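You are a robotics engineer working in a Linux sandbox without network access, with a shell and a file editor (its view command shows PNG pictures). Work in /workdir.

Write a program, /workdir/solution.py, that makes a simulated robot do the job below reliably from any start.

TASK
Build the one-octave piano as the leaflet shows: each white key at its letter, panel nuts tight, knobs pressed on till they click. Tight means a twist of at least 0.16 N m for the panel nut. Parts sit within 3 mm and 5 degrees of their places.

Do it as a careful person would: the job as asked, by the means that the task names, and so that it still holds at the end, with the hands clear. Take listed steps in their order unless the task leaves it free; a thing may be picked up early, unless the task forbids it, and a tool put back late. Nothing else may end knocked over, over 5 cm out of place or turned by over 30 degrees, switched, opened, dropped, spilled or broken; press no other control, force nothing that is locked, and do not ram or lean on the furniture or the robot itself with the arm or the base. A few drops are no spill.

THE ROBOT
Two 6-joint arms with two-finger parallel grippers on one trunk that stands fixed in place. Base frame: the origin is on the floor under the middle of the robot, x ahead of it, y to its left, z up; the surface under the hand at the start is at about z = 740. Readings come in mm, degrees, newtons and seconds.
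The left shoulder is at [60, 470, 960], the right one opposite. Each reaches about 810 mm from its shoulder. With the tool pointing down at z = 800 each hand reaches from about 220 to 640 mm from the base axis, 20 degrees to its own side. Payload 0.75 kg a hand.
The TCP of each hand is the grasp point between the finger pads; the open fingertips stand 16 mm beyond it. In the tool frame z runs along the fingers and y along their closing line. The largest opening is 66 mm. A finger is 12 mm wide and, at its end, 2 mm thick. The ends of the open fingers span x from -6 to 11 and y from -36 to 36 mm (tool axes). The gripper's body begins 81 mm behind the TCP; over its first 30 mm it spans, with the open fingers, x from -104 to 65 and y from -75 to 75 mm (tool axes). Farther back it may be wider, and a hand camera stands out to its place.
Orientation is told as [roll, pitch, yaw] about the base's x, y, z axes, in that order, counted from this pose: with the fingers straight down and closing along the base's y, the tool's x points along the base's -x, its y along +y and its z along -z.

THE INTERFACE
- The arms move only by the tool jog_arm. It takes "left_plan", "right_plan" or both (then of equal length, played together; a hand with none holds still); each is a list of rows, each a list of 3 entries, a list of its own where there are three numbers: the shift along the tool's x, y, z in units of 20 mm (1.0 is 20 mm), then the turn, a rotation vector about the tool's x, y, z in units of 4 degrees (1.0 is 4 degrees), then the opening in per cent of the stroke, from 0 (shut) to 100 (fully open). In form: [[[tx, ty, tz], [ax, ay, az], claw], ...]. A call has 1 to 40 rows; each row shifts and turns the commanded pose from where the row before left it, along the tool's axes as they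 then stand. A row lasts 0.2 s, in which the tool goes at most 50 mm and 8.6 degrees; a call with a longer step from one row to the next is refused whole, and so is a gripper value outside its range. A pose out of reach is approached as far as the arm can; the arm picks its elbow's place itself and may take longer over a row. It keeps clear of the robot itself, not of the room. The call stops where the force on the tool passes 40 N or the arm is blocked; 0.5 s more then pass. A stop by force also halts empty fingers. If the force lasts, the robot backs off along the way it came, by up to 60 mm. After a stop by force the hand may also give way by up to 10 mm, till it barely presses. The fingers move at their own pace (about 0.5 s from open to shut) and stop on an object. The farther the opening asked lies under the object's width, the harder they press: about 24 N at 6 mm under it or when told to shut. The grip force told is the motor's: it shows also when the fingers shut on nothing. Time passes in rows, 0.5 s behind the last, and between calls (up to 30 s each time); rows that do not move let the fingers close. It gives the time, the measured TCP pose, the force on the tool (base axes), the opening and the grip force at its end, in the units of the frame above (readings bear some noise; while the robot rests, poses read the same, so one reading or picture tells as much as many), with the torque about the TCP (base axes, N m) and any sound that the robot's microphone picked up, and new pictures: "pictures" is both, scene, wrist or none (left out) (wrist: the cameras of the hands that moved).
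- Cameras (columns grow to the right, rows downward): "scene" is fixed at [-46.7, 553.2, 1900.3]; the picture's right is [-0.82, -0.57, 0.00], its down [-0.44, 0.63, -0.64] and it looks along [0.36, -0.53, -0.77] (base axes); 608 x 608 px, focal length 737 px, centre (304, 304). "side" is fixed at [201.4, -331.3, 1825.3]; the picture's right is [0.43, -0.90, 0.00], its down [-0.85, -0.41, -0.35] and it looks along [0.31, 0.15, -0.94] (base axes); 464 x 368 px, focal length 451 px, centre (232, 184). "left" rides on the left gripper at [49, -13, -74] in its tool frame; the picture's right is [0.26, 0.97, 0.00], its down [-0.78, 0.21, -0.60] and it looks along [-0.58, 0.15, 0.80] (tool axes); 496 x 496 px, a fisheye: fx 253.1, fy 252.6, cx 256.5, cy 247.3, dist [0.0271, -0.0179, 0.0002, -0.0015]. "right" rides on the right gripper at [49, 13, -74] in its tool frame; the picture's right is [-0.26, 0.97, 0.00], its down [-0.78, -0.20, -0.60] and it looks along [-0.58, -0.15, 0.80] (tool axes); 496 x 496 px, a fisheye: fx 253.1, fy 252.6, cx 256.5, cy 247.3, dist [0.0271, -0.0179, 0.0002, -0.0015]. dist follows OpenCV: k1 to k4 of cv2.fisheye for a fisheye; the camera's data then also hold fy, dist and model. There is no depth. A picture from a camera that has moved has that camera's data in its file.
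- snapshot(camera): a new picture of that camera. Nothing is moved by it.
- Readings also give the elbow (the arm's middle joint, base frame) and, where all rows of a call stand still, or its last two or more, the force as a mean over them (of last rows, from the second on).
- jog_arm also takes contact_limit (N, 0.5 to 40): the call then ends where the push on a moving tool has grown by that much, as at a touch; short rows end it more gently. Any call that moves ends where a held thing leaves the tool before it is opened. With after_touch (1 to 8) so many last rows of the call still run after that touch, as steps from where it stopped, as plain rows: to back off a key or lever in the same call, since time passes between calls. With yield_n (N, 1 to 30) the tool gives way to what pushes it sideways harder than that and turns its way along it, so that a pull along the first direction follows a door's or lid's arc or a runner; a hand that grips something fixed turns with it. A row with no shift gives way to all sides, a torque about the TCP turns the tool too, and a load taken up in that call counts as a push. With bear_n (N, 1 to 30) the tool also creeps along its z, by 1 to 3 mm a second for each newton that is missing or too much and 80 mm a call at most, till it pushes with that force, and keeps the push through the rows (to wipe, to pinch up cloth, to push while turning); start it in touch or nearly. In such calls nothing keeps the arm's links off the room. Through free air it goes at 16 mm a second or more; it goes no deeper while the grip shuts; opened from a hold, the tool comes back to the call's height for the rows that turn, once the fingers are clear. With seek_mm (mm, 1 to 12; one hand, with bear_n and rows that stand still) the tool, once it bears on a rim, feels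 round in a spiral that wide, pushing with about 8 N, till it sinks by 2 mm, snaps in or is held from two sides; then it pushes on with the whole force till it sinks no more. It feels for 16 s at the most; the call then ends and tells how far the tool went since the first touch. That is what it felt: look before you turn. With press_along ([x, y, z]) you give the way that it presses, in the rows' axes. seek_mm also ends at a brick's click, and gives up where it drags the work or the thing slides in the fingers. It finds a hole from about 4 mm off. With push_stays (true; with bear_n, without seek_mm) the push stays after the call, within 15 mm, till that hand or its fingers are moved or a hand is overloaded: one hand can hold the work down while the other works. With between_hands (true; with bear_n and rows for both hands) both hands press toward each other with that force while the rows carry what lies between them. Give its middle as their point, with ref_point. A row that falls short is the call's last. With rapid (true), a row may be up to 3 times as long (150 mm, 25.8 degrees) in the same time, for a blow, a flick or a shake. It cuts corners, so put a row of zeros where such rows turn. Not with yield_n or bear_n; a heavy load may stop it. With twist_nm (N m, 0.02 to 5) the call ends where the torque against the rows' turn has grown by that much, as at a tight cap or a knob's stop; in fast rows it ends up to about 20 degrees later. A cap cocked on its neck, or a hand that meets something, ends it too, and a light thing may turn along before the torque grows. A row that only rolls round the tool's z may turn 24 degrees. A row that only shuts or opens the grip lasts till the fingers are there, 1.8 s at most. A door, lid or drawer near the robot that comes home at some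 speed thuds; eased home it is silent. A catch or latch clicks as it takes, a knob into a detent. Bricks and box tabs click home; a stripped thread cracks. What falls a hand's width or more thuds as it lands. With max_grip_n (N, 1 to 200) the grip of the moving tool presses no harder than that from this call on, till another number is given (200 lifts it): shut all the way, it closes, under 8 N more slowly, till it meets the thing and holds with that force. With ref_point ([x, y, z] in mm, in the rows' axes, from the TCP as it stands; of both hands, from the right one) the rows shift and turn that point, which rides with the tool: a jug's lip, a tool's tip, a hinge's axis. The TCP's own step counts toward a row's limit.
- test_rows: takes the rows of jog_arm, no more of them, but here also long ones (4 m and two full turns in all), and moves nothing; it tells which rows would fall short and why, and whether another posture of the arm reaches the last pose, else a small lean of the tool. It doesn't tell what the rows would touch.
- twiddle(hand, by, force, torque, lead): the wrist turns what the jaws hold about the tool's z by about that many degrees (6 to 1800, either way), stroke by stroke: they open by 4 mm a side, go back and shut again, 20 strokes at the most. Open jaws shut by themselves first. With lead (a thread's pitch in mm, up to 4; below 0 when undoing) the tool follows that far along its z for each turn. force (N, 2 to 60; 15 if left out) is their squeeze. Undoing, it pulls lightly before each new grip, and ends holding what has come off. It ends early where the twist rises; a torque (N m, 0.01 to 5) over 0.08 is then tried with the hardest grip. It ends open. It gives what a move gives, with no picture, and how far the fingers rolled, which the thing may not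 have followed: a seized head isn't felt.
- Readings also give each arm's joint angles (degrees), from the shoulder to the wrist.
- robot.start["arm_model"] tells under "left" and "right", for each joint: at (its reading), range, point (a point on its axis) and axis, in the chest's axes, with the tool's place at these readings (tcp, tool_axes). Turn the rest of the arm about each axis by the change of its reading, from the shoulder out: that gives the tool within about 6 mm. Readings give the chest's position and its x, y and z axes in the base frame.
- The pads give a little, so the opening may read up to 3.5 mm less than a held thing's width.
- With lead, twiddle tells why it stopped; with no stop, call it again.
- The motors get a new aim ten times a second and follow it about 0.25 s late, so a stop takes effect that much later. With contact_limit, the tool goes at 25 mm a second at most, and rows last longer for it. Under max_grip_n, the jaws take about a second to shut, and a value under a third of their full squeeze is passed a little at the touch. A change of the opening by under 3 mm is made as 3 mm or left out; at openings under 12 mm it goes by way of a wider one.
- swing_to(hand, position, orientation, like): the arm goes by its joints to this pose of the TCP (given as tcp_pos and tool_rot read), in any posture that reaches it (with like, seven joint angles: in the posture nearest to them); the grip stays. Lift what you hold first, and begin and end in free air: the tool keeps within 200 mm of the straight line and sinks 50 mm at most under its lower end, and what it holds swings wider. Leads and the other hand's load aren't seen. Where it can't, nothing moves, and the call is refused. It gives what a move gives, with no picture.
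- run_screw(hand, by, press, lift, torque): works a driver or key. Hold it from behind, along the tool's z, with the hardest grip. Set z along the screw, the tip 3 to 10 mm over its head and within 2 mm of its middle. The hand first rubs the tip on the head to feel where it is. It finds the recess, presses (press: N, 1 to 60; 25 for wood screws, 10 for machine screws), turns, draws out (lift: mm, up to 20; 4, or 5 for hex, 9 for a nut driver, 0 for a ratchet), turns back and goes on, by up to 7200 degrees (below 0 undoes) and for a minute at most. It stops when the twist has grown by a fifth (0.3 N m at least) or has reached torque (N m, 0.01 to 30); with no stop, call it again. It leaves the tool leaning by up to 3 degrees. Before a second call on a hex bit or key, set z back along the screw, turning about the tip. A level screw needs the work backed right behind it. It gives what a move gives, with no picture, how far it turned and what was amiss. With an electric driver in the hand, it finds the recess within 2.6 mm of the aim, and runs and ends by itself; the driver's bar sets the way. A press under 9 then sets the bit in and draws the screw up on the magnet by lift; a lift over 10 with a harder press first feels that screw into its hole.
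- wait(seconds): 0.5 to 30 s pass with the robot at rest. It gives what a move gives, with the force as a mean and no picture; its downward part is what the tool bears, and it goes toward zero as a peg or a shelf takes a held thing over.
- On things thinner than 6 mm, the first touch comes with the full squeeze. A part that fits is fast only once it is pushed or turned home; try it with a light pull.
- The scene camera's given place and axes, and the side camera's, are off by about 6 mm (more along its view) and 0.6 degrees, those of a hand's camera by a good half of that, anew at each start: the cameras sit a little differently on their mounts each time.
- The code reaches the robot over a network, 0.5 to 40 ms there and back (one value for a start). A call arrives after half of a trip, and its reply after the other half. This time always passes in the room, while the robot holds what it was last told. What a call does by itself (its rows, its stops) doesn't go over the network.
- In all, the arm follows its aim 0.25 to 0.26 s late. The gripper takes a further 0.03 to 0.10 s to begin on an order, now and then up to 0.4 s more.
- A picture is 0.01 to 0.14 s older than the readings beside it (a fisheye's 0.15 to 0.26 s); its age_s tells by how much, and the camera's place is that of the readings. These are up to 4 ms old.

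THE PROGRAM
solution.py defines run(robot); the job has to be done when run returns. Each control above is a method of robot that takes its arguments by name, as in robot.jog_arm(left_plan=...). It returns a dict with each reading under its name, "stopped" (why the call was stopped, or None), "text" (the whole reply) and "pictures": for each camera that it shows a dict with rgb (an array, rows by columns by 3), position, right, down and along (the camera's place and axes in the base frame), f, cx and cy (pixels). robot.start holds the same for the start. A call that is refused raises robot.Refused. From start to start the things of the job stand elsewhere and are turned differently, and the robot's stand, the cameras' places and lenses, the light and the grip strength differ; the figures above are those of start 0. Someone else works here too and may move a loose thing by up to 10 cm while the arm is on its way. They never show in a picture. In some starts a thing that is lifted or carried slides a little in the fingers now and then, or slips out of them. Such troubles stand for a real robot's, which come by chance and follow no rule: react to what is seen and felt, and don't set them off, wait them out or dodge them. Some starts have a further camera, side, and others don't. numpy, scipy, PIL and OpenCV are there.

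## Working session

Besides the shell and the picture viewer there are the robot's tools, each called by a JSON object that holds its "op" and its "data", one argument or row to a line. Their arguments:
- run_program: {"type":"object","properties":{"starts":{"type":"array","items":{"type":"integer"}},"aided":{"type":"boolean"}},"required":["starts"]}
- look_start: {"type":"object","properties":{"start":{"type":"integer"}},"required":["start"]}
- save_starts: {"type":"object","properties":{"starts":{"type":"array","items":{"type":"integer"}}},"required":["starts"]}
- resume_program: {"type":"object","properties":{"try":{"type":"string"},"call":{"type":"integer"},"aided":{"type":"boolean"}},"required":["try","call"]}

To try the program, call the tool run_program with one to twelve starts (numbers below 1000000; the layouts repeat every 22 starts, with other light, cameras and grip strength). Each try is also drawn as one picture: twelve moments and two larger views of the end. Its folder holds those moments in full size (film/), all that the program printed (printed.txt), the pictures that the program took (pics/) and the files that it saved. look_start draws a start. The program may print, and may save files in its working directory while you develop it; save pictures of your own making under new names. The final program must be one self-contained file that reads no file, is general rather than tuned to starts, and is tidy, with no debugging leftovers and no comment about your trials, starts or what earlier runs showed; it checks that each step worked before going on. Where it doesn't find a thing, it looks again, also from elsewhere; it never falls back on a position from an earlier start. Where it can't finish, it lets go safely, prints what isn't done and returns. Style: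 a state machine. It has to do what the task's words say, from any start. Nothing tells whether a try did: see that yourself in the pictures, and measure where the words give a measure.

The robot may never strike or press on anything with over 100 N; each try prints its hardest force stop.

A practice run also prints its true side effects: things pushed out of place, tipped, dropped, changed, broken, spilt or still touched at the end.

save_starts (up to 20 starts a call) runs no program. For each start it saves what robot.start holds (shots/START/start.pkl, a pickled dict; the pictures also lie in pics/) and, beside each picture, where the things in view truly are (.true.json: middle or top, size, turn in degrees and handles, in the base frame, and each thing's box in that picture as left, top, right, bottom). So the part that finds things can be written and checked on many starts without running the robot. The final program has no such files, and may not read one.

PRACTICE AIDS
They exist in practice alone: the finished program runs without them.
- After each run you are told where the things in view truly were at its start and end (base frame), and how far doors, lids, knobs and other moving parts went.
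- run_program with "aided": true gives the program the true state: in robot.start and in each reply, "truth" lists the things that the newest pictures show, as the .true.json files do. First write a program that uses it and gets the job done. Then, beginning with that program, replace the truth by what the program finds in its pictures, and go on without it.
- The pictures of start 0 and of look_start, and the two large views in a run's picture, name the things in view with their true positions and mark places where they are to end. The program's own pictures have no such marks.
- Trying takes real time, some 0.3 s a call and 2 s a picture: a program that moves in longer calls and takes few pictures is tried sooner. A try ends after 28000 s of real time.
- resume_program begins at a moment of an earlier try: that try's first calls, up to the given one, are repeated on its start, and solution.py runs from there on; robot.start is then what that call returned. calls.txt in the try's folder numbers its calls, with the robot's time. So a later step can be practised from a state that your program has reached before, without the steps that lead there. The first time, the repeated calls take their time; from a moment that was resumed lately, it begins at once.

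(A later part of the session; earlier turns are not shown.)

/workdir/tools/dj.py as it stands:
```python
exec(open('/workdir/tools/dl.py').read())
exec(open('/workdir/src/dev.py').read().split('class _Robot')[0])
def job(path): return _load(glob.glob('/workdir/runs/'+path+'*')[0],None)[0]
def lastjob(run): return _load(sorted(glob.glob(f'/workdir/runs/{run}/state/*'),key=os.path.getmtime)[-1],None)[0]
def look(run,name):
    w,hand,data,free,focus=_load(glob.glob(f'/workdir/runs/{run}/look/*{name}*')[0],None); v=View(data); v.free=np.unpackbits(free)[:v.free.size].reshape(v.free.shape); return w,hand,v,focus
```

```bash
cd /workdir; cat lib/60_plan.py lib/30_arm_model.py
```

```text
# ---------------------------------------------------------------- grips, ways and free room

JOINT_MARGIN = np.array([5, 1.2, 5, 5, 4, 5])
EASY_REACH = 572.0
HOVER, RELEASE = 42.0, 4.0
Grip = namedtuple('Grip', 'tool held width span cost final')
Leg = namedtuple('Leg', 'side grip opening spot')


def pinches(x, y, z, headings, width, cost, final=True, leans=range(-30, 46, 5)):
    """Grips with the fingertips at one place of a part, the camera toward each heading, at every lean toward it."""
    found = []
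    for heading, lean in itertools.product(headings, leans):
        tool = shift(x, y, z + 5 * abs(math.sin(math.radians(lean)))) @ turn(2, heading) @ turn(1, lean) @ turn(0, 180) @ shift(*-TIP)
        found.append(Grip(tool, tool, width, width, cost + (lean / 16) ** 2, final and abs(lean) < 26))
    return found


@functools.cache
def grips(part):
    found = []
    if part.kind == 'white':
        x, width = float(part.shape.boxes[-3, 0].mean()), float(np.ptp(part.shape.boxes[-3, 0]))
        for y, z, heading in itertools.product((-12, 3, 16, 27), (3, 7), (-90, 90)):
            found += pinches(x, y, z, [heading], width, ((y - 10) / 16) ** 2 + z / 4 + 2 * (heading > 0))
        found += pinches(0, -45, 3, (-90, 90), 22.6, 5, False) + pinches(x, 50, 3, (-90, 90), width, 3, False)
        found += pinches(tail_x(part), 45.3, 14.5, (0, 180), 13, 3.5)
    elif part.kind == 'black':
        for y, heading in itertools.product((-25, -12, 0), (-90, 90)):
            found += pinches(0, y, 14.5, [heading], 9.5, ((y - 8) / 16) ** 2 + 1.5 * (heading > 0))
        for y in (-30, 8, 32):
            found += pinches(0, y, 3, (-90, 90), 11.7, ((y - 8) / 20) ** 2, False)
        found += pinches(0, 24.9, 14.5, (0, 180), 13, 4, False)
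    elif part.kind == 'board':
        for x in (-45, -30, -15, 0, 15, 30, 45):
            found += pinches(x, 8.9, 3, (0, 180), 12.4, (x / 22) ** 2)
    elif part.kind == 'panel':
        for x in (-25, 0, 25):
            found += pinches(x, 0, 1.2, (0, 180), 58, (x / 20) ** 2)
    elif part.kind == 'case':
        leans = (-20, -10, 0, 10, 20)
        for side in (-1, 1):
            for x in (25, 75):
                found += pinches(side * x, -79.9, 13.2, (0, 180), 4.2, 1, leans=leans) + pinches(side * x, 79, 38, (0, 180), 6, 1, leans=(-5, 0, 5))
            for y, z in ((-68, 15), (-25, 15), (33, 37), (70, 37)):
                found += pinches(side * 107.5, y, z, (-90, 90), 21, 0, leans=leans)
    else:
        found = pinches(0, 0, 4, range(0, 360, 30), 2 * float(part.shape.hi[0]), 0, False)
        found = [g._replace(final=True, tool=g.tool @ shift(TIP[0]), held=g.held @ shift(TIP[0])) if g.cost == 0 else g for g in found]
    return found


def skewed(grip, yaw, roll):
    """A grip that comes in askew, for the sake of reach; the part swings into line as the fingers shut."""
    tip, a, b = apply(grip.tool, TIP), math.radians(abs(yaw)), math.radians(abs(roll))
    span = round(grip.width / math.cos(a) + 22 * math.tan(a) + 16 * b)
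    swing = turn(2, yaw) @ twist(np.r_[0, 0, 0, roll * np.cross(grip.tool[:3, 1], (0, 0, 1))])
    tool = shift(*tip + (0, 0, (span / 2 + 5) * b)) @ swing @ shift(*-tip) @ grip.tool
    return grip._replace(tool=tool, span=span, cost=grip.cost + (yaw / 11) ** 2 + (roll / 5) ** 2)


@functools.cache
def hand_points(gap):
    """Points on the skin of the fingers, the camera and the gripper's body."""
    points = [(x, side * (gap / 2 + y), 16 - back) for back in (0, 3, 6, 9, 13, 18, 25, 35, 46) for side in (-1, 1)
              for x in np.linspace(-1.3 - 0.36 * back, 8.7 + 0.21 * back, 5) for y in (0, 1.8 + 0.42 * back)]
    points += itertools.product((-26, 0, 28), (-gap / 2 - 27, -gap / 2, gap / 2, gap / 2 + 27), (-45,))
    points += itertools.product((35, 65), (-30, 0, 30), (-66,))
    points += itertools.product(np.linspace(-104, 65, 7), np.linspace(-75, 75, 7), (-81,))
    points += itertools.product((-104, 65), (-75, 75), (-111,))
    return np.array(points)


def skin(shape):
    """Points on the edges of a shape."""
    return shape.edges[::3, :3]


def spread_out(poses, points):
    return points @ np.swapaxes(poses[:, :3, :3], 1, 2) + poses[:, None, :3, 3]


def raised(T, height):
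    return shift(z=height) @ T


class Planner:
    """Chooses grips, ways and places that the arms reach and that touch nothing."""

    def __init__(self, world):
        self.world = world

    def clearance(self, X, without=(), up_to=20.0):
        """For each set of points, how far it stays from all known things."""
        least = np.full(X.shape[:2], up_to)
        for shape, T in self.world.obstacles(without):
            local = (X - T[:3, 3]) @ T[:3, :3]
            near = ((local > shape.lo - up_to) & (local < shape.hi + up_to)).all(2)
            if near.any():
                least[near] = np.minimum(least[near], shape.distance(local[near]))
        return least.min(1, initial=up_to)

    def strain(self, side, tools):
        """A cost for nearing the ends of the joints at these poses and above them; infinite beyond."""
        q = self.world.hands[side].readings_for(np.stack([tools, raised(tools, HOVER)]))
        room = (np.minimum(q - JOINT_LOW, JOINT_HIGH - q) / JOINT_MARGIN - 1).min((0, 2))
        return np.where(room > 0, 3 * np.exp(-np.abs(room) / 1.8), np.inf)

    def rate(self, side, choices, pose, play, without=()):
        """The cost of having each grip, opened by play, on a part at this pose; infinite where it cannot be."""
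        tools = pose @ np.array([g.tool for g in choices])
        cost = self.strain(side, tools)
        k = np.flatnonzero(np.isfinite(cost))
        if len(k):
            X = spread_out(tools[k], np.array([hand_points(min(choices[i].span + play, Arm.FULL_GAP)) for i in k]))
            room = np.minimum(self.clearance(X, without, 6.0), 1.5 * (X[..., 2].min(1) - TABLE_Z))
            cost[k] += np.where(room > 0.2, 1.5 * np.exp(-np.abs(room) / 1.5), np.inf)
        return cost

    def pick_costs(self, side, thing, choices):
        """The cost of each grip on a thing where it lies, and the opening to come down with."""
        plays = np.array([12.0, 8.0, 5.0])
        costs = np.array([self.rate(side, choices, thing.pose, play) + (12 - play) / 4 for play in plays])
        return costs.min(0), np.array([g.span for g in choices]) + plays[costs.argmin(0)]

    def seat_costs(self, thing, choices, seat, drops=np.array([3.0, 0.0])):
        """The cost of each grip for fitting a part, and how high above its seat it has to be let go."""
        costs = np.array([self.rate('right', choices, raised(self.world.case.pose @ seat, drop), RELEASE, [thing]) + drop / 2 for drop in drops])
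        return costs.min(0), drops[costs.argmin(0)]

    def fitting(self, thing, grip):
        """The seat of a held part, turned as suits wrist and camera if the part is round, and the height to let go at."""
        options, grip = [], grip._replace(tool=inv(thing.local), span=grip.width)
        for yaw in range(0, 360, 15) if thing.shape.round else [0]:
            seat = thing.part.seat @ turn(2, yaw)
            cost, drop = self.seat_costs(thing, [grip], seat, np.array([4.5, 3.0, 1.5, 0.0]))
            hand = self.world.hands['right']
            roll = hand.readings_for(self.world.case.pose @ seat @ grip.tool)[5]
            cost += (roll / 110) ** 4 + max(roll, 0) / 40 * (thing.part.kind == 'nut') + norm((seat @ grip.tool @ hand.mount)[:2, 3]) / 30
            options.append((cost[0], seat, drop[0]))
        return min(options, key=lambda o: o[0])[1:]

    def turning_grip(self, nut):
        """The grip on a nut that leaves the wrist the most room to turn it."""
        finals = [g for g in grips(nut.part) if g.final]
        return min(finals, key=lambda g: abs(self.world.hands['right'].readings_for(nut.pose @ g.tool)[5] + 110))

    def handiest(self, part):
        """The thing to serve as this part: of loose ones that are alike, the one that is easiest to take."""
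        def trouble(thing):
            choices = grips(thing.part)
            return min((self.pick_costs(side, thing, choices)[0] + [g.cost + 8 * (side == 'left' or not g.final) for g in choices]).min()
                       for side in SHOULDER)

        thing = self.world.thing(part)
        alike = [t for t in self.world.things if t.part.kind == part.kind and t.found and t.parent is None]
        if part.kind in ('black', 'nut') and thing.parent is None and alike:
            best = min(alike, key=trouble)
            thing.part, best.part = best.part, part
        return self.world.thing(part)

    def leg(self, thing):
        """The next move of a part: straight to its seat, or to a spot on the table from where it can go there."""
        finals = [g for g in grips(thing.part) if g.final]
        at_seat = self.seat_costs(thing, finals, thing.part.seat)[0] + [g.cost for g in finals]
        if thing.shape.round:
            at_seat[:] = at_seat.min()
        if not np.isfinite(at_seat).any():
            return None
        costs, openings = self.pick_costs('right', thing, finals)
        k = np.argmin(costs + at_seat)
        direct = Leg('right', finals[k], openings[k], None) if np.isfinite(costs[k] + at_seat[k]) else None
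        if costs[k] + at_seat[k] < at_seat.min() + 6:
            return direct
        cost, ferry = self.ferry(thing, self.picks(thing), finals, at_seat)
        return ferry if cost + 3 < costs[k] + at_seat[k] else direct

    def lay_aside(self, thing, leg):
        """A leg that ends with the held part on the table, to be taken anew; without a spot if there is none."""
        finals = [g for g in grips(thing.part) if g.final]
        ferry = self.ferry(thing, [(0, leg.side, leg.grip, leg.opening)], finals, np.array([g.cost for g in finals]))[1]
        return ferry or leg._replace(spot=None)

    def spots(self, thing):
        """Free places on the table, with a cost for a near neighbour."""
        yaws = [0] if thing.shape.round else range(0, 360, 20)
        poses = np.array([on_table(x, y, yaw) for x in range(290, 620, 25) for y in range(-500, 260, 25) for yaw in yaws])
        X = spread_out(poses, thing.shape.edges[::8, :3])
        on_top = X[:, :, 0].min(1) > self.world.front
        room = self.clearance(X[on_top], [thing], 25.0)
        return poses[on_top][room > 9], (25 - room[room > 9]) / 8

    def ferry(self, thing, picks, finals, at_seat):
        """The cheapest way, by one of these picks, to a spot where a final grip can be had: its cost and its leg."""
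        spots, crowded = self.spots(thing)
        after = np.array([self.strain('right', spots @ finals[k].tool) + at_seat[k] for k in np.argsort(at_seat)[:12]]).min(0)
        after = np.where(np.isfinite(after), after, 30 + norm(spots[:, :2, 3] - SHOULDER['right'][:2]) / 20) + crowded
        after += norm(spots[:, :2, 3] - thing.pose[:2, 3]) / 300
        options = []
        for cost, side, grip, opening in picks:
            total = cost / 2 + self.strain(side, spots @ grip.held) + after
            options += [(total[i], Leg(side, grip, opening, spots[i])) for i in np.argsort(total)[:10]]
        best = np.inf, None
        for cost, leg in sorted(options, key=lambda o: o[0])[:40]:
            cost += self.rate(leg.side, [leg.grip._replace(tool=leg.grip.held, span=leg.grip.width)], leg.spot, 10, [thing])[0]
            best = min(best, (cost, leg), key=lambda o: o[0])
        return best

    def picks(self, thing):
        """The best ways for either hand to take a thing, skewed ones only if need be: cost, side, grip and opening."""
        options, plain = [], grips(thing.part)
        for skews in ([], [(yaw, 0) for yaw in (-30, -15, 15, 30)], itertools.product((-30, -15, 0, 15, 30), (-15, 15))):
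            choices = [skewed(g, *skew) for skew in skews for g in plain if not g.final and thing.part.kind in ('white', 'black')]
            choices = choices if skews else plain
            for side in SHOULDER if choices else ():
                costs, openings = self.pick_costs(side, thing, choices)
                costs += [g.cost for g in choices]
                options += [(costs[k], side, choices[k], openings[k]) for k in np.argsort(costs)[:10] if np.isfinite(costs[k])]
            if any(option[0] < 14 for option in options):
                break
        return options

    def stretch(self, case_poses, parts):
        """How far the farthest of these seats lies from the right shoulder."""
        seats = spread_out(case_poses, np.array([part.seat[:3, 3] for part in parts]))
        return norm(seats[..., :2] - self.world.hands['right'].stand[:2, 3] - SHOULDER['right'][:2]).max(1)

    def pull(self, parts):
        """A pull that brings the seats nearer: the grip, its opening and the case's poses on the way; None if there is no room."""
        case, choices = self.world.case, grips(CASE)
        costs, openings = self.pick_costs('right', case, choices)
        costs += [g.cost for g in choices]
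        places = {tuple(apply(choices[k].tool, TIP)[:2].round()): k for k in np.argsort(-costs) if np.isfinite(costs[k])}
        rim, inside = np.vstack([CASE.shape.edges[::3, :3] * (1, 1, 0) + (0, 0, z) for z in (1, 18)]), [case, *self.world.seated()]
        rim = rim[(np.abs(rim[:, :2]) > CASE.shape.hi[:2] - 1).any(1)]
        margin = min(9.0, self.clearance(apply(case.pose, rim)[None], inside)[0] - 0.5)
        toward = math.degrees(math.atan2(*(SHOULDER['right'] - case.pose[:3, 3])[1::-1]))
        now, options = max(self.stretch(case.pose[None], parts)[0], EASY_REACH), []
        for (place, k), heading in itertools.product(places.items(), toward + np.arange(-75, 76, 15)):
            poses = self.slide(case.pose, np.array(place), heading)
            turned = np.abs([yaw_of(inv(self.world.case_at_first) @ T) for T in poses])
            free = (self.clearance(spread_out(poses, rim), inside, 10.0) > margin) & np.isfinite(self.strain('right', poses @ choices[k].tool))
            cost = np.maximum(self.stretch(poses, parts), EASY_REACH) + 0.6 * np.arange(len(poses)) + 0.3 * turned + 2 * costs[k]
            good = np.logical_and.accumulate(free & (turned < 22)) & (cost < now - 6)
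            options += [(cost[n], choices[k], openings[k], poses[:n + 1]) for n in np.flatnonzero(good) if n > 1]
        return next((o[1:] for o in sorted(options, key=lambda o: o[0])[:120] if self.leaves_room(o[3][-1])), None)

    def leaves_room(self, pose):
        """True if the parts that would lie close to the case at this pose could still be taken."""
        case, before = self.world.case, self.world.case.local
        gaps = [(t, *(CASE.shape.distance(apply(inv(T) @ t.pose, skin(t.shape))).min() for T in (pose, before)))
                for t in self.world.things[1:] if t.found and t.parent is None]
        case.local = pose
        try:
            return all(np.isfinite([self.rate(side, grips(t.part), t.pose, 10).min() for side in SHOULDER]).any()
                       for t, new, old in gaps if new < min(35, old - 2))
        finally:
            case.local = before

    @staticmethod
    def slide(pose, place, heading, step=6.0, gyration=150.0):
        """The poses of the case while one place of it is pulled along a straight line."""
        poses, way = [], step * turn(2, heading)[:3, 0]
        for _ in range(28):
            v = way @ pose[:3, :3]
            angle = math.degrees((place[0] * v[1] - place[1] * v[0]) / (gyration ** 2 + place @ place))
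            pose = shift(*way) @ pose @ shift(*place) @ turn(2, angle) @ shift(*-place)
            poses.append(pose)
        return np.array(poses)

    def within_reach(self, side, tool):
        """The pose, drawn toward the shoulder if the arm is too short for it."""
        inward = np.r_[(SHOULDER[side] - tool[:3, 3])[:2], 0]
        poses = np.array([shift(*(d * inward / norm(inward))) @ tool for d in range(0, 120, 2)])
        return poses[np.argmax(self.world.hands[side].readings_for(poses)[:, 2] > JOINT_LOW[2] + 1)]

    def hover(self, side, tool, gap):
        """A pose over a grip from which to look at it."""
        poses = np.array([self.within_reach(side, raised(tool, HOVER + more)) for more in range(0, 60, 8)])
        free = self.clearance(spread_out(poses, hand_points(gap)), [WALL, LEAFLET_STAND]) > 9
        return poses[np.argmax(free) if free.any() else -1]

    def way(self, side, goal, gap, held=None):
        """Goals for going up, across at the lowest safe height, and down to a pose."""
        start, points = self.world.hands[side].pose, hand_points(gap)
        if held:
            points = np.vstack([points, apply(held.local, skin(held.shape))])
        lowest = [apply(T, points)[:, 2].min() - TABLE_Z for T in (start, goal)]
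        for height in range(40, 150, 8):
            ends = [self.within_reach(side, raised(T, max(0, height - low))) for T, low in zip((start, goal), lowest)]
            X = spread_out(np.array([ends[0], *line(side, *ends, 10)]), points)
            if self.clearance(X[:, X[..., 2].min(0) < TABLE_Z + 90], [held, WALL, LEAFLET_STAND]).min() > 12 and X[..., 2].min() > TABLE_Z + 33:
                break
        return [*ends, goal]


# ---------------------------------------------------------------- the arm's geometry

SHOULDER = dict(left=np.array([60.0, 470.0, 960.0]), right=np.array([60.0, -470.0, 960.0]))
UPPER_ARM, FOREARM, HAND = (59.55, 0.0, 300.0), 300.0, 199.8
UPPER_LENGTH, UPPER_ANGLE = math.hypot(*UPPER_ARM), math.degrees(math.atan2(UPPER_ARM[0], UPPER_ARM[2]))
JOINT_LOW, JOINT_HIGH = np.array([-100, -60, 24, -100, 9, -170]), np.array([100, 69.3, 165, 100, 122, 170])


def forward(side, q):
    """The tool's pose at the six joint angles."""
    elbow = shift(*SHOULDER[side]) @ turn(2, q[0]) @ turn(1, q[1]) @ shift(*UPPER_ARM)
    return elbow @ turn(1, q[2]) @ shift(z=FOREARM) @ turn(2, q[3]) @ turn(1, q[4]) @ turn(2, q[5]) @ shift(z=HAND)


def jacobian(side, q):
    """The twists of the tool, in its own axes, for one degree of each joint."""
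    back = inv(forward(side, q))
    return np.stack([untwist(back @ forward(side, q + 0.01 * e)) / 0.01 for e in np.eye(6)], 1)


def inverse(side, T):
    """The joint angles that bring the tool to each pose T, or as near as the stretched arm comes."""
    x, y, z = np.moveaxis(T[..., :3, 3] - HAND * T[..., :3, 2] - SHOULDER[side], -1, 0)
    span = np.clip(np.sqrt(x * x + y * y + z * z), 50, UPPER_LENGTH + FOREARM - 1e-6)
    bend = np.arccos((span ** 2 - UPPER_LENGTH ** 2 - FOREARM ** 2) / (2 * UPPER_LENGTH * FOREARM))
    rise = np.arccos((span ** 2 + UPPER_LENGTH ** 2 - FOREARM ** 2) / (2 * span * UPPER_LENGTH))
    waist, shoulder = np.arctan2(y, x), np.arctan2(np.hypot(x, y), z) - rise
    c, s, cp, sp = (f(angle)[..., None] for angle in (waist, shoulder + bend) for f in (np.cos, np.sin))
    out, across = c * T[..., 0, :3] + s * T[..., 1, :3], c * T[..., 1, :3] - s * T[..., 0, :3]
    down, along = cp * out - sp * T[..., 2, :3], sp * out + cp * T[..., 2, :3]
    wrist = np.arctan2(across[..., 2], down[..., 2]), np.arccos(np.clip(along[..., 2], -1, 1)), np.arctan2(along[..., 1], -along[..., 0])
    return np.degrees(np.stack([waist, shoulder, bend, *wrist], -1)) + (0, -UPPER_ANGLE, UPPER_ANGLE, 0, 0, 0)
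```

```bash
cd /workdir; cat lib/40_world.py
```

```text
# ---------------------------------------------------------------- what is where

JOINT_DOUBT = np.array([0.6, 0.7, 0.7, 2.8, 2.8, 3.5])
STAND_DOUBT = np.array([4.5, 4.5, 3.0, 0.35, 0.35, 0.0])
POSTURE_DOUBT = np.array([0.7, 0.7, 0.9, 0.22, 0.22, 0.12])
READING_DOUBT = np.array([0.15, 0.15, 0.12, 0.05, 0.05, 0.05])
LEVEL = np.diag([1, 1, 0, 0, 0, 1])


class Hand:
    """The true pose of a tool: the readings with steady errors of stand and joints, and a rest that changes with posture."""

    def __init__(self, side, slot, q):
        self.side, self.slot, self.q = side, slice(slot, slot + 18), q
        self.errors, self.mount, self.parent, self.anchored = np.zeros((3, 6)), None, None, False
        self.shoulder = shift(*SHOULDER[side])

    @property
    def stand(self):
        return self.shoulder @ twist(self.errors[0]) @ inv(self.shoulder)

    @property
    def pose(self):
        return self.stand @ forward(self.side, self.q + self.errors[1]) @ twist(self.errors[2])

    @property
    def camera(self):
        return self.pose @ self.mount

    def readings_for(self, T):
        return inverse(self.side, inv(self.stand) @ T @ inv(twist(self.errors[2]))) - self.errors[1]

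    def freedom(self):
        return np.hstack([adjoint(inv(self.pose) @ self.shoulder), jacobian(self.side, self.q + self.errors[1]), np.eye(6)])

    def correct(self, change):
        self.errors = self.errors + change.reshape(3, 6)


class Thing:
    """A piece of the kit, with its pose on the table, in a hand or in the case."""

    def __init__(self, part, slot):
        self.part, self.slot = part, slice(slot, slot + 6)
        self.parent, self.local, self.found = None, None, False
        self.agreement, self.edges, self.misses = 0.0, 0.0, 0
        self.letters, self.nearest = np.zeros(len(WHITES)), np.inf

    @property
    def shape(self):
        return self.part.shape

    @property
    def pose(self):
        return self.local if self.parent is None else self.parent.pose @ self.local

    @property
    def least_edges(self):
        return 6 if self.shape.round else 100 if self.part is CASE else 0.3 * self.shape.radius

    @property
    def recognised(self):
        return self.part.kind != 'white' or (self.nearest < 200 and WHITES[self.letters.argmax()] is self.part)

    def freedom(self):
        return np.eye(6)

    def correct(self, change):
        if self.local is not None:
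            self.local = self.local @ twist(change)


class World:
    """One Kalman filter over the errors of both arms and the poses of all things."""

    def __init__(self, joints):
        self.hands = {side: Hand(side, 18 * i, q) for i, (side, q) in enumerate(joints.items())}
        self.things = [Thing(part, 36 + 6 * i) for i, part in enumerate([CASE, *LEAFLET])]
        self.case = self.things[0]
        self.nodes = [*self.hands.values(), *self.things]
        self.P = np.diag(np.r_[np.tile(np.r_[STAND_DOUBT, JOINT_DOUBT, POSTURE_DOUBT], 2), np.zeros(6 * len(self.things))] ** 2)
        self.fixtures, self.front, self.case_at_first = {}, None, None

    def thing(self, part):
        return next(t for t in self.things if t.part is part)

    def seated(self):
        return [t for t in self.things if t.found and t.parent is self.case]

    def family(self, thing):
        """A thing and all that sits in it."""
        return [t for t in self.things if thing in (t, t.parent)]

    def shape_of(self, thing):
        return assembled(tuple(t.part for t in self.family(thing)[1:])) if thing is self.case else thing.shape

    def obstacles(self, without=()):
        """Shapes and poses of all that a hand must not touch."""
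        things = [t for t in self.things if t.found and t not in without]
        pins = [(PINS, self.case.pose)] if self.case in things else []
        return [(t.shape, t.pose) for t in things] + pins + [f for f in self.fixtures.items() if f[0] not in without]

    def note_fixtures(self):
        """Where the parts first lay tells where the table reaches and where battens and leaflet stand."""
        panel, case = self.thing(PANEL), self.case.pose
        if self.case_at_first is None:
            self.case_at_first = case
            self.fixtures[LEAFLET_STAND] = on_table(case[0, 3] + CASE.shape.hi[1] + 35, case[1, 3], 0)
        if panel.found and BATTENS not in self.fixtures:
            self.fixtures[BATTENS] = panel.pose
        if self.front is None:
            self.front = min(apply(t.pose, t.shape.edges[:, :3])[:, 0].min() for t in self.things if t.found) + 5

    # ---- the filter

    def sway(self, node):
        """How the state's errors move a hand or thing, as a twist of the base frame."""
        S = np.zeros((6, len(self.P)))
        while node is not None:
            S[:, node.slot] = adjoint(node.pose) @ node.freedom()
            node = node.parent
        return S

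    def relative(self, thing, other_sway):
        return adjoint(inv(thing.pose)) @ (self.sway(thing) - other_sway)

    def correct(self, change):
        for node in self.nodes:
            node.correct(change[node.slot])

    def save(self):
        return self.P.copy(), [dict(vars(node)) for node in self.nodes]

    def restore(self, saved):
        self.P = saved[0].copy()
        for node, fields in zip(self.nodes, saved[1]):
            vars(node).update(fields)

    def gain(self, H, information):
        return self.P @ H.T @ np.linalg.inv(np.eye(len(H)) + information @ H @ self.P @ H.T)

    def shrink(self, H, information):
        self.P = self.P - self.gain(H, information) @ information @ H @ self.P
        self.P = (self.P + self.P.T) / 2

    def loosen(self, thing, sigma, about=np.eye(4)):
        """A thing may have moved by sigma, in the axes of a frame that is given in its own."""
        A = adjoint(about) * sigma
        self.P[thing.slot, thing.slot] += A @ A.T

    def put(self, thing, pose, sigma, parent=None):
        """Forget what was known of a thing's pose and begin anew."""
        self.P[thing.slot, :] = self.P[:, thing.slot] = 0
        thing.parent, thing.local = parent, pose if parent is None else inv(parent.pose) @ pose
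        for t in self.family(thing):
            t.found, t.misses = True, 0
        self.loosen(thing, sigma)

    def sight(self, hand, thing, pose, sigma):
        """A thing is seen lying at this pose; its place on the table shares the errors of the hand that sees it."""
        self.put(thing, pose, np.zeros(6))
        here, A = shift(*pose[:3, 3]), np.eye(len(self.P))
        A[thing.slot] = adjoint(inv(pose) @ here) @ LEVEL @ adjoint(inv(here)) @ self.sway(hand)
        self.P = A @ self.P @ A.T
        self.loosen(thing, sigma)

    def lose(self, thing):
        """A thing is no longer where it was; its pose stays as the place to begin the search."""
        thing.parent, thing.local = None, thing.pose
        for t in self.family(thing):
            t.found = False

    def attach(self, thing, parent):
        """From now on the thing moves with this hand or thing, or lies still."""
        A = np.eye(len(self.P))
        A[thing.slot] = self.relative(thing, self.sway(parent))
        self.P = A @ self.P @ A.T
        thing.parent, thing.local = parent, thing.pose if parent is None else inv(parent.pose) @ thing.pose

    def moved(self, hand, q):
        step = untwist(inv(forward(hand.side, hand.q)) @ forward(hand.side, q))
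        keep, rest = math.exp(-norm(step[:3]) / 120 - norm(step[3:]) / 30), slice(hand.slot.stop - 6, hand.slot.stop)
        hand.q, hand.errors = q, hand.errors * [[1], [1], [keep]]
        self.P[rest, :] *= keep
        self.P[:, rest] *= keep
        self.P[rest, rest] += np.diag((1 - keep ** 2) * POSTURE_DOUBT ** 2 + READING_DOUBT ** 2)

    # ---- pictures

    def scene(self, hand, things):
        back = inv(hand.camera)
        return [(t.shape, back @ t.pose) for t in things]

    def others(self, hand, thing=None):
        without = self.family(thing) if thing else []
        return self.scene(hand, [t for t in self.things if t.found and t not in without])

    def look(self, hand, view, focus=None):
        """Take in a picture, catch up with what has slid, drop what has gone and seek what is missing."""
        if not hand.anchored:
            if not self.anchor(hand, view):
                return
        elif self.case.found or not self.find_case(hand, view):
            self.observe(hand, view)
        changed = False
        for thing in self.things:
            if thing.parent is self.case and (thing is not focus or self.case.agreement < 0.4):
                continue
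            if thing.found and thing.edges > thing.least_edges and thing.agreement < (0.5 if thing is focus else 0.3):
                changed |= self.catch_up(hand, view, thing, thing is focus)
            elif thing.edges > thing.least_edges:
                thing.misses = 0
        for thing in self.things:
            if thing.found and thing.parent is None and (thing.agreement > 0.3 or thing is focus):
                changed |= self.read_letter(hand, view, thing, thing is focus and not thing.recognised)
        if self.search(hand, view) or changed:
            self.observe(hand, view)

    def anchor(self, hand, view):
        """Learn how a hand truly stands from a first clear sight of the case; True if that worked."""
        before = self.save()
        if self.case.found:
            good = self.observe(hand, view, 40) and self.case.agreement > 0.5 and self.case.edges > 120
        else:
            good = self.find_case(hand, view)
        if not good:
            self.restore(before)
        hand.anchored = good
        return good

    def catch_up(self, hand, view, thing, urgent):
        """Seek a thing that the picture does not bear out, close to where it was; True if its state changed."""
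        sigma = (2.5, 2.5, 2.5, 5, 3, 3) if thing.parent is not None else (5, 7, 0.3, 0.1, 0.1, 5)
        T, agreement, edges = fit(view, self.shape_of(thing), inv(hand.camera) @ thing.pose, sigma, self.others(hand, thing), scatter=True)
        if agreement > max(0.45, thing.agreement + 0.12) and edges > thing.least_edges:
            self.put(thing, hand.camera @ T, np.multiply(sigma, 0.5), thing.parent)
            return True
        thing.misses += (thing.agreement < 0.3) * (2 if urgent else 1)
        if thing.misses >= 2 and thing.parent is None:
            self.lose(thing)
        return not thing.found

    def find_wall(self, views):
        """The dark joint between table and wall, from pictures with their cameras' poses."""
        x, y = np.arange(330, 750, 5.0), np.arange(-800, -540, 2.0)
        valleys = []
        for view, camera in views:
            uv = view.project(apply(inv(camera), np.stack(np.broadcast_arrays(x[:, None], y, TABLE_Z), -1)))
            level = np.ma.array(np.log(view.colours(uv, 0.6).mean(2).clip(0) + 5), mask=~view.sees(uv))
            valleys.append(2 * level[:, 8:-8] - level[:, 16:] - level[:, :-16])
        depth = np.ma.median(np.ma.vstack(valleys), 0).filled(0)
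        if depth.min() < -0.2:
            self.fixtures[WALL] = on_table(500, y[8 + depth.argmin()], 0)

    def observe(self, hand, view, guesses=14):
        """Take in a picture, from other guesses too if the camera's place is doubtful; True if the picture fits."""
        before, best, rng = self.save(), (-1.0, None), np.random.default_rng(0)
        guess, (variance, axes) = np.zeros(len(self.P)), np.linalg.eigh(self.P)
        for _ in range(guesses):
            quality, doubtful = self.refine(hand, view, guess)
            if not doubtful or quality > 0.62:
                return quality > 0.4
            best = max(best, (quality, self.save()), key=lambda b: b[0])
            self.restore(before)
            guess = axes @ (np.sqrt(np.abs(variance)) * rng.normal(size=len(guess)))
        if best[0] > 0.5:
            self.restore(best[1])
        return best[0] > 0.5

    def refine(self, hand, view, guess):
        """Fit all found things to a picture.  Give the share of edges that agree, and whether most began far off."""
        things, total, doubtful = [t for t in self.things if t.found], guess.copy(), None
        self.correct(guess)
        for t in self.things:
            t.agreement = t.edges = 0.0
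        for (scale, reach), finer in zip((*STAGES, (1, 2.5)), (10, 4, 0, 0)):
            scene, sway, last = self.scene(hand, things), self.sway(hand), reach < 3
            H = np.array([self.relative(t, sway) for t in things])
            distance = np.array([max(norm(apply(T, shape.middle)), 80) for shape, T in scene])
            variance = np.einsum('tij,tij->ti', H @ self.P, H) * [[1] * 3 + [math.radians(t.shape.radius) ** 2] * 3 for t in things]
            doubt = 2 * np.sqrt(np.abs(variance.sum(1))) * view.focal[0] / distance
            which = [i for i, t in enumerate(things) if doubt[i] >= finer and distance[i] < 520 and not (last and t.agreement < 0.3)]
            doubtful = doubt[distance < 520].min(initial=np.inf) > 10 if doubtful is None else doubtful
            if not which:
                self.correct(-total * last)
                continue
            probes = Probes(view, scene, which, scale, reach, learn=last)
            stack, change = H[which].reshape(-1, len(self.P)), np.zeros(len(self.P))
            for spread in spreads(scale, reach):
                found, w = probes.nearest((probes.slope * (H @ change)[probes.thing]).sum(1), spread)
                blocks = [self.evidence(probes, i, found, w / scale ** 2, distance[i]) for i in which]
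                information = block_diag(*[b[:, :6] for b in blocks])
                pull = np.concatenate([b[:, 6] for b in blocks])
                change = self.gain(stack, information) @ (pull + information @ stack @ total) - total
            if last:
                self.shrink(stack, information)
            elif scale == 1:
                at = (probes.slope * (H @ change)[probes.thing]).sum(1)
                for i in which:
                    things[i].agreement, things[i].edges = probes.agreement(at, i)
            self.correct(change)
            total += change
        quality = self.pooled(things)[0]
        self.case.agreement, self.case.edges = self.pooled(self.family(self.case))
        return quality, doubtful

    @staticmethod
    def pooled(things):
        edges = sum(t.edges for t in things)
        return sum(t.agreement * t.edges for t in things) / (edges + 10), edges

    @staticmethod
    def evidence(probes, i, found, w, distance):
        """Information matrix and pull of one thing's edges, held to what the shape's own errors allow."""
        mine = probes.thing == i
        J = probes.slope[mine]
        block = (J.T * w[mine]) @ np.c_[J, found[mine]] * 5 / (1 + probes.strength[mine].sum() / 30)
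        floor = np.array([0.05 + 0.0015 * distance] * 3 + [0.08] * 3) ** 2
        return np.linalg.solve(np.eye(6) + block[:, :6] * floor, block)

    def find_case(self, hand, view):
        """Find the case in a picture whose camera is known only roughly; True if that worked."""
        before, top = self.save(), TopView(view, hand.camera, self.others(hand), 20 + len(self.family(self.case)) / 2)
        for (x, y, yaw), half in itertools.product(top.candidates(self.shape_of(self.case), 2, 0.3), (0, 180)):
            self.sight(hand, self.case, on_table(x, y, yaw + half), (12, 12, 0.05, 0.02, 0.02, 4))
            if self.observe(hand, view) and self.case.agreement > 0.58 and self.case.edges > 150:
                return True
            self.restore(before)
        return False

    def search(self, hand, view):
        """Look through a picture for the things that are missing; True if any turned up."""
        news, tops, lost = False, {}, [t for t in self.things[1:] if not t.found and t.parent is None]
        for kind in dict.fromkeys(t.part.kind for t in lost):
            missing = [t for t in lost if t.part.kind == kind]
            z, height = (BATTEN_HEIGHT, 22) if kind == 'panel' else (0, 10)
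            if height not in tops:
                tops[height] = TopView(view, hand.camera, self.others(hand), height)
            for x, y, yaw in tops[height].candidates(missing[0].shape, len(missing) + 2):
                best = self.examine(hand, view, missing[0].part, on_table(x, y, yaw, z)) if missing else None
                if best and best[0].kind == kind:
                    part, pose = best
                    thing = next((t for t in missing if t.part is part), missing[0])
                    missing.remove(thing)
                    self.sight(hand, thing, pose @ shift((tail_x(part) - tail_x(thing.part)) / 2), (3, 3, 0.05, 0.02, 0.02, 2))
                    thing.letters, thing.nearest = np.zeros(len(WHITES)), np.inf
                    self.read_letter(hand, view, thing, True)
                    news, tops = True, {}
        return news

    def examine(self, hand, view, part, guess):
        """The part and pose that a place in the picture shows, or None."""
        camera, others, best = hand.camera, self.others(hand), (0.0, None, None)
        variants = [WHITES[i] for i in (0, 1, 2, 7)] if part.kind == 'white' else [NUTS[0], *KNOBS] if part.shape.round else [part]
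        for variant, half in itertools.product(variants, (0,) if part.shape.round else (0, 180)):
            start = inv(camera) @ guess @ turn(2, half) @ shift(-0.7 * tail_x(variant))
            T, agreement, edges = fit(view, variant.shape, start, (5, 7, 0.5, 0.2, 0.2, 5), others, scatter=True)
            lo, hi = variant.shape.lo - 4, variant.shape.hi + 4
            score = agreement + likeness(view, variant.shape, T, (lo[0], hi[0], lo[1], hi[1], min(hi[2] - 4, 12)), others)
            if edges > 0.5 * variant.shape.radius * 200 / norm(T[:3, 3]) and score > best[0]:
                best = score, variant, camera @ T
        if best[0] < 1.2:
            return None
        return best[1], on_table(*best[2][:2, 3], yaw_of(best[2]), guess[2, 3] - TABLE_Z)

    def read_letter(self, hand, view, thing, urgent):
        """Weigh the letters that a loose white key may bear, and share them out anew; True if one was read."""
        T = inv(hand.camera) @ thing.pose
        letter = apply(T, [(x, y, KEY_HEIGHT) for x in (-6, 6) for y in (-57, -45)])
        distance = norm(letter.mean(0))
        if thing.part.kind != 'white' or (distance > 0.85 * thing.nearest and not urgent) or not view.sees(view.project(letter)).all():
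            return False
        others, scores, poses = self.others(hand, thing), [], {}
        for part in WHITES:
            start = T @ shift((tail_x(thing.part) - tail_x(part)) / 2)
            poses[part], agreement, _ = fit(view, part.shape, start, (3, 1.5, 0.3, 0.1, 0.1, 2), others, scatter=True)
            scores.append(agreement + likeness(view, part.shape, poses[part], (-9, 9, -60, -42, KEY_HEIGHT), others))
        thing.letters = thing.letters + (np.array(scores) - max(scores)) * (200 / distance) ** 2
        thing.nearest = min(thing.nearest, distance)
        loose = [t for t in self.things if t.part.kind == 'white' and t.parent is None]
        parts = [t.part for t in loose]
        votes = [[t.letters[WHITE_NAMES.index(p.name)] * t.found for p in parts] for t in loose]
        for t, k in zip(loose, linear_sum_assignment(votes, maximize=True)[1]):
            if t is thing or (t.found and parts[k] is not t.part):
                t.local = t.local @ (inv(T) @ poses[parts[k]] if t is thing else shift((tail_x(t.part) - tail_x(parts[k])) / 2))
                self.loosen(t, (2, 0.5, 0, 0, 0, 1.5))
            t.part = parts[k]
        return True
```

```bash
cd /workdir; cat src/dev.py; cat tools/build.sh tools/st.py tools/lg.py tools/mv.py; python tools/st.py 026
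```

```text
# ================================================================ development hooks
import pickle as _pickle, time as _time, os as _os, io as _io, traceback as _tb
np.set_printoptions(suppress=True, linewidth=200, precision=2)
def _table(robot):
    T = {k: v for k, v in globals().items() if isinstance(v, (type, Shape, Part)) and not k.startswith('_')}
    for p in [CASE, *LEAFLET]: T['part ' + p.name] = p; T['shape ' + p.name] = p.shape
    T['robot'] = robot
    return T
def _dump(obj, path, robot=None):
    ids = {id(v): k for k, v in _table(robot).items() if v is not None}
    class P(_pickle.Pickler):
        def persistent_id(self, o): return ids.get(id(o))
    with open(path, 'wb') as f: P(f).dump(obj)
def _load(path, robot=None):
    T = _table(robot)
    class U(_pickle.Unpickler):
        def persistent_load(self, k): return T[k]
    return U(open(path, 'rb')).load()
class _Robot:
    def __init__(s, r): s.r, s.n, s.start, s.clock = r, 0, r.start, 0; s.Refused = r.Refused; s.truth = None; s.looks = 0
    def __getattr__(s, k):
        f = getattr(s.r, k)
        def g(**a):
            rep = f(**a); s.n += 1; s.clock = rep.get('clock', s.clock)
            if rep.get('truth'): s.truth = rep['truth']
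            if rep.get('stopped') or k not in ('jog_arm', 'swing_to', 'snapshot') or set(a) - {'left_plan', 'right_plan', 'pictures', 'hand', 'position', 'orientation', 'like', 'camera'} or rep.get('sound'):
                _say('CALL', k, {x: y for x, y in a.items() if 'plan' not in x}, ' | '.join(l for l in rep['text'].split('\n') if not l.startswith(('left_', 'chest', 'right_elbow', 'right_joint', 'clock', 'truth', 'right_t', 'right_contact')))[:900])
            return rep
        return g
_R = None; _LOG = None; _MOVES = []
def _say(*a):
    print('[%d %.0fs]' % (_R.n, _R.clock), *a, file=_LOG, flush=True)
def _draw(view, scene):
    im = (255 * (np.clip(view.rgb[:, :, ::-1], 0, 255) / 255) ** .7).astype(np.uint8).copy()
    if scene:
        pr = Probes(view, scene, range(len(scene)), 1, 4)
        if len(pr.uv):
            sh, w = pr.nearest(np.zeros(len(pr.uv)), 3.0); q = w / (pr.strength + 1e-9) * (1 + (sh / 1.8) ** 2) ** 2
            for uv, s, w, st in zip(pr.uv, sh, q, pr.strength):
                if st > 0.05:
                    cv2.circle(im, tuple(int(v) for v in np.round(uv * 8)), 4, (0, 255, 0) if w > .3 and abs(s) < .6 else (0, 255, 255) if w > .3 and abs(s) < 1.3 else (0, 0, 255) if w > .3 else (255, 0, 255), -1, cv2.LINE_AA, 3)
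    return im
_look0, _view0, _send0, _follow0 = World.look, View.__init__, Arm.send, Arm.follow
def _view(self, data): _view0(self, data); self.data = data
def _look(self, hand, view, focus=None):
    _R.looks = getattr(_R, 'looks', 0) + 1; name = 'look/%04d_%03d' % (_R.n, _R.looks)
    _dump((self, hand, view.data, np.packbits(view.free), focus), name + '.pkl'); t0 = _time.process_time()
    was = {t: (t.found, t.part.name) for t in self.things}; p0 = hand.pose
    r = _look0(self, hand, view, focus)
    news = ['%s%s' % ('+' if t.found else '-', t.part.name) for t in self.things if t.found != was[t][0]] + ['%s=>%s' % (was[t][1], t.part.name) for t in self.things if t.found and was[t][0] and t.part.name != was[t][1]]
    _say('look', name[5:], hand.side[0], '%.1fs' % (_time.process_time() - t0), 'jump %.1f' % norm(hand.pose[:3, 3] - p0[:3, 3]), 'case %.2f/%d' % (self.case.agreement, self.case.edges),
         '%s %.2f/%d' % (focus.part.name, focus.agreement, focus.edges) if focus else '', *news,
         'poor: ' + ','.join('%s %.2f/%d' % (t.part.name, t.agreement, t.edges) for t in self.things if t.found and t.edges > t.least_edges and t.agreement < .35))
    if focus is not None and focus.parent is hand:
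        _say('   in hand', untwist(shift(*-TIP) @ focus.local @ _J.leg.grip.held @ shift(*TIP)), 'to seat', untwist(inv(self.case.pose @ focus.part.seat) @ focus.pose))
    return r
def _send(self, aims, *a, **o):
    q0 = self.hand.q; r = _send0(self, aims, *a, **o)
    if len(aims): _MOVES.append((_R.n, _R.clock, self.side, q0, inverse(self.side, np.array(aims)), self.hand.q, getattr(self, 'target', None), self.sag.copy(), self.friction.copy(), _J.state.name, self.reply[self.side + '_contact_force'], self.gap))
    self.target = None
    return r
def _follow(self, poses, *a, **k):
    self.target = self.hand.readings_for(poses[-1]); return _follow0(self, poses, *a, **k)
def _trace(self, *a):
    if not isinstance(a[0], str):
        h = a[0]; R = self.world.case.pose[:3, :3]
        _say('   h %.1f' % h, (self.arm.miss(self.over_seat(h), apply(self.thing.local, self.thing.part.sockets)) @ R).ravel(), np.array(self.arm.reply['right_contact_force']), self.arm.gap)
    else: _say('  ', *a)
def run(robot):
    global _R, _LOG, _J
    World.look, View.__init__, Arm.send, Arm.follow, Job.trace = _look, _view, _send, _follow, _trace
    _R = _Robot(robot); _LOG = open('log.txt', 'w'); _os.makedirs('look', exist_ok=True); _os.makedirs('state', exist_ok=True)
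    if RESUME:
        _J, _R.n, _R.looks = _load(RESUME, _R)
    else: _J = Job(_R)
    if 'PREPARE' in globals(): PREPARE(_J)
    job = _J; t0 = _time.time()
    try:
        while job.state:
            _dump((job, _R.n, getattr(_R, 'looks', 0)), 'state/%04d_%s.pkl' % (_R.n, job.state.name), _R)
            if STOP(job): break
            extra = ''
            if job.state is State.PICK:
                g = job.leg.grip; extra = '%s tip %s lean %.0f head %.0f span %.0f open %.0f %s' % (job.leg.side, apply(g.tool, TIP), math.degrees(math.asin(g.held[2, 0])) * -1, yaw_of(g.held), g.span, job.leg.opening, '' if job.leg.spot is None else job.leg.spot[:2, 3])
            if job.state is State.PULL: extra = 'tip %s from %s %.0f to %s %.0f' % (apply(job.tug[0].tool, TIP), job.world.case.pose[:2, 3], yaw_of(job.world.case.pose), job.tug[2][-1][:2, 3], yaw_of(job.tug[2][-1]))
            if job.state is not State.CHOOSE: _say(job.state.name, job.todo[0].name if job.todo else '', extra)
            job.step()
    except Exception:
        _say(_tb.format_exc()); print(_tb.format_exc()[-600:])
    _say('end; real %.0f s, cpu %.0f s' % (_time.time() - t0, _time.process_time()))
    _pickle.dump(_MOVES, open('moves.pkl', 'wb'))
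#!/bin/bash
# build.sh [STOP expr] [resume state file]
cd /workdir
{ cat lib/*.py; cat src/dev.py; echo "STOP = lambda job: ${1:-False}"; echo "RESUME = '${2:+/workdir/$2}'"; [ -n "$3" ] && cat $3; } > solution.py
python -c "import ast;ast.parse(open('solution.py').read())"
"""st.py RUNPREFIX : one line a start: tries per fit, troubles"""
import sys,re,glob
for d in sorted(glob.glob(f'/workdir/runs/{sys.argv[1]}_start*'),key=lambda d:int(d.split('start')[-1])):
    out=[]; cur=None; last=''; tr=[]
    for l in open(d+'/log.txt'):
        m=re.match(r'\[(\d+) (\d+)s\] (.*)',l)
        if not m:
            tr.append(l.strip()[:100]); continue
        t=m[3].strip(); last=m[1]+'/'+m[2]+'s'
        if re.match(r'[A-Z_]{3,} ',t) and not t.startswith(('CALL','TROUBLE')):
            s=t.split()[0]; name=re.sub(r'wide key C','W',t[len(s)+1:]); name=re.sub(r'black key ','b',name); name=re.sub(r'key |contact |top | knob','',name).replace(' nut','N').split(' ')[0]
            if s=='FIT': cur=[name,0]; out.append(cur)
            elif s in('PULL','SET_DOWN','FIND','RECOVER'): out.append([dict(PULL='pull',SET_DOWN='>',FIND='FIND'+m[1],RECOVER='')[s],1])
        if re.match(r'h [\d.]+ ',t) and cur is not None:
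            h=float(t.split()[1]); 
            if len(cur)==2: cur.append(h)
            if h==cur[2]: cur[1]+=1
        if t.startswith('TROUBLE'): out.append(['{%s %s}'%(m[1],re.sub(r'the |right |arm was stopped |; the commanded.*|stopped in row \d+ \(\w+ hand\): ','',t[8:])[:44]),1])
        if t.startswith('look') and re.search(r' -[a-z]',t): out.append(['[%s %s]'%(m[1],' '.join(re.findall(r' ([-+][a-z][^-+]*?)(?= [-+]| poor| key \w=>)',t))),1])
        if t.startswith('twists'): out.append(['tw%.2f'%sorted(eval(t[7:]))[-2:][0],1])
        if t.startswith('end'): last+=' '+t[4:]
    print(d.split('_')[-1],last,'::',' '.join(o[0]+('*%d'%o[1] if o[1]>1 else '') for o in out if o[0]),*tr[-3:])
"""lg.py run from to : compact log"""
import sys,re
run,a,b=sys.argv[1],int(sys.argv[2]),int(sys.argv[3]); pat=sys.argv[4] if len(sys.argv)>4 else None
for l in open(f'/workdir/runs/{run}/log.txt'):
    m=re.match(r'\[(\d+) (\d+)s\] (.*)',l)
    if not m: print(l.rstrip()); continue
    if a<=int(m[1])<=b:
        t=m[3]
        if pat and not re.search(pat,t): continue
        if t.startswith('CALL'):
            if 'stopped' not in t and 'heard' not in t: continue
            t='CALL '+' | '.join(x for x in t.split(' | ') if 'stopped' in x or 'heard' in x)[:110]
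        t=re.sub(r'-?\d+\.\d+',lambda x:('%.1f'%float(x[0])) if not re.search(r'(case|twists)',t) else x[0],t); t=re.sub(r'\s+',' ',t).replace('[ ','[').replace(' ]',']').replace('. ',' ').replace('poor: ','' if t.rstrip().endswith('poor:') else 'poor:')
        print(m[1],t[:230])
exec(open('/workdir/tools/dj.py').read())
run,a,b=sys.argv[1],int(sys.argv[2]),int(sys.argv[3])
for n,clock,side,q0,aims,q,target,sag,fr,state,F,gap in pickle.load(open(f'/workdir/runs/{run}/moves.pkl','rb')):
    if a<=n<=b: print(n,state,len(aims),'q',q.round(1),'aim-q',(aims[-1]-q).round(2),'short',None if target is None else (target-q).round(2),'sag',sag[:3].round(2),fr[:3].round(2),F)
start0 1183/2052s  real 2286 s, cpu 180 s :: board pull pull C D > E > F*2 G*3 > A B > W b1 > b2*2 b2 b2*6 {540 it does not go onto its pins} > [551 -black key 2] > b2 b2*6 {649 it does not go onto its pins} > [659 -black key 2] b2 b2*2 b2 b2*6 {792 it does not go onto its pins} > b2 b2*5 {869 it has slid in fingers} > {894 fingers did not get down round black key 2} {910 fingers did not get down round black key 2} {926 fingers did not get down round black key 2} b2*4 [983 -black key 3] > b3 > b4 b4*6 {1120 it does not go onto its pins} > b4 b4
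start2 1134/2084s  real 2279 s, cpu 136 s :: board pull C D > E F F G > A B > W*5 pull b1 b1*3 {440 it has slid in fingers} > b1 b2*3 b2*6 {563 it does not go onto its pins} > b2 > b3*2 b3 b3 b3 > b4 > b5 pull panel leftN tw0.23 > rightN tw0.19 tw0.23 red yellow > green
start3 1206/2084s  real 2491 s, cpu 183 s :: pull board pull pull C D {135 (held thing left tool} FIND137 D > E F F F F F F F G > A B > W > b1 > b2*6 {645 it does not go onto its pins} > b2*2 b2*6 {734 it does not go onto its pins} > [745 -black key 2] > b2*2 {787 it has slid in fingers} > b2*6 {847 it does not go onto its pins} > b2*6 {907 it does not go onto its pins} > b2 b2 b2*6 {1017 it does not go onto its pins} > b2*6 {1081 it does not go onto its pins} > b2*6 {1141 it does not go onto its pins} > b2*6 {1201 it does not go onto its pins}
start4 952/1914s  real 2145 s, cpu 135 s :: board pull pull C D > E F G*2 > A B > W [350 -black key 1] b1 > b2 > b3 b3*4 {502 (force on tool passed its limit at 40 N (rea} > {507 (force on tool passed its limit at 52 N (rea} [508 -case -contact board -key C -key F -key G -key D -key B -key A -key E -wide key C -black key 2 +black key 4 -black key 1] > {513 (force on tool passed its limit at 41 N (rea} > {520 (force on tool passed its limit at 40 N (rea} > FIND531 b3 b4 > b5 pull panel*2 leftN tw0.24 rightN tw0.26 red yellow > green
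start6 1198/2268s  real 2640 s, cpu 142 s :: pull board pull pull C D*2 > E > F G > A B > W b1 > b2*6 {468 it does not go onto its pins} > b2*6 {528 it does not go onto its pins} > b2*6 > b3 > b4*6 {709 it does not go onto its pins} > b4*6 {769 it does not go onto its pins} > b4 > b5 pull pull pull panel leftN tw0.11 tw0.21 > rightN tw0.23 red yellow > green
start7 1032/1949s  real 2286 s, cpu 120 s :: [19 -black key 4] board pull C [95 -key F] D > E FIND163 > F F G > A B > W pull b1 b2 b2*2 b2*4 {498 it has slid in fingers} > b2 b3 > b4 > b5 pull panel leftN tw0.24 rightN tw0.27 red yellow*6 {934 it does not go onto its pins} > yellow {985 fingers did not get down round green knob} > green
start9 896/1770s  real 2025 s, cpu 101 s :: board pull C D > E F G > A B > W b1 b2 > b3*6 {444 it does not go onto its pins} > b3 > b4 > b5 pull pull panel leftN tw0.27 rightN tw0.26 red yellow > green
start10 1031/1872s  real 1990 s, cpu 131 s :: pull board pull C D > E*2 > F*2 F F F F F F*2 F F F G > A B > [609 -wide key C] FIND609 [612 -wide key C] FIND612 > W pull b1 b2 b2 b2*6 {804 it does not go onto its pins} > b2 > b3*2 > b4 > b5 pull panel
start12 82/218s  real 309 s, cpu 38 s :: pull board
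start15 226/511s  real 658 s, cpu 57 s :: board*2 {61 it has slid in fingers} > board {88 it has slid in fingers} > [98 -contact board] FIND98 {113 fingers did not get down round contact board} {131 fingers did not get down round contact board} {147 fingers did not get down round contact board} [150 -contact board] FIND150 [152 -contact board] FIND152 {170 fingers did not get down round contact board} [173 -contact board] FIND173 [175 -contact board] FIND175 [177 -contact board] FIND177 {195 fingers did not get down round contact board} {211 fingers did not get down round contact board} [213 -contact board] FIND213 [217 -contact board] FIND217 [219 -contact board] FIND219
start17 1096/2182s  real 2268 s, cpu 134 s :: pull board pull C > D > E F G [241 -wide key C] > A pull B [340 -wide key C] FIND340 {361 fingers did not get down round wide key C} > W b1*6 {458 it does not go onto its pins} > b1*2 b2 b2*6 {589 it does not go onto its pins} > b2 > b3 > b4 > b5 panel leftN tw0.26 rightN tw0.22 red*4 yellow > green
start18 68/200s  real 307 s, cpu 40 s :: pull pull
```

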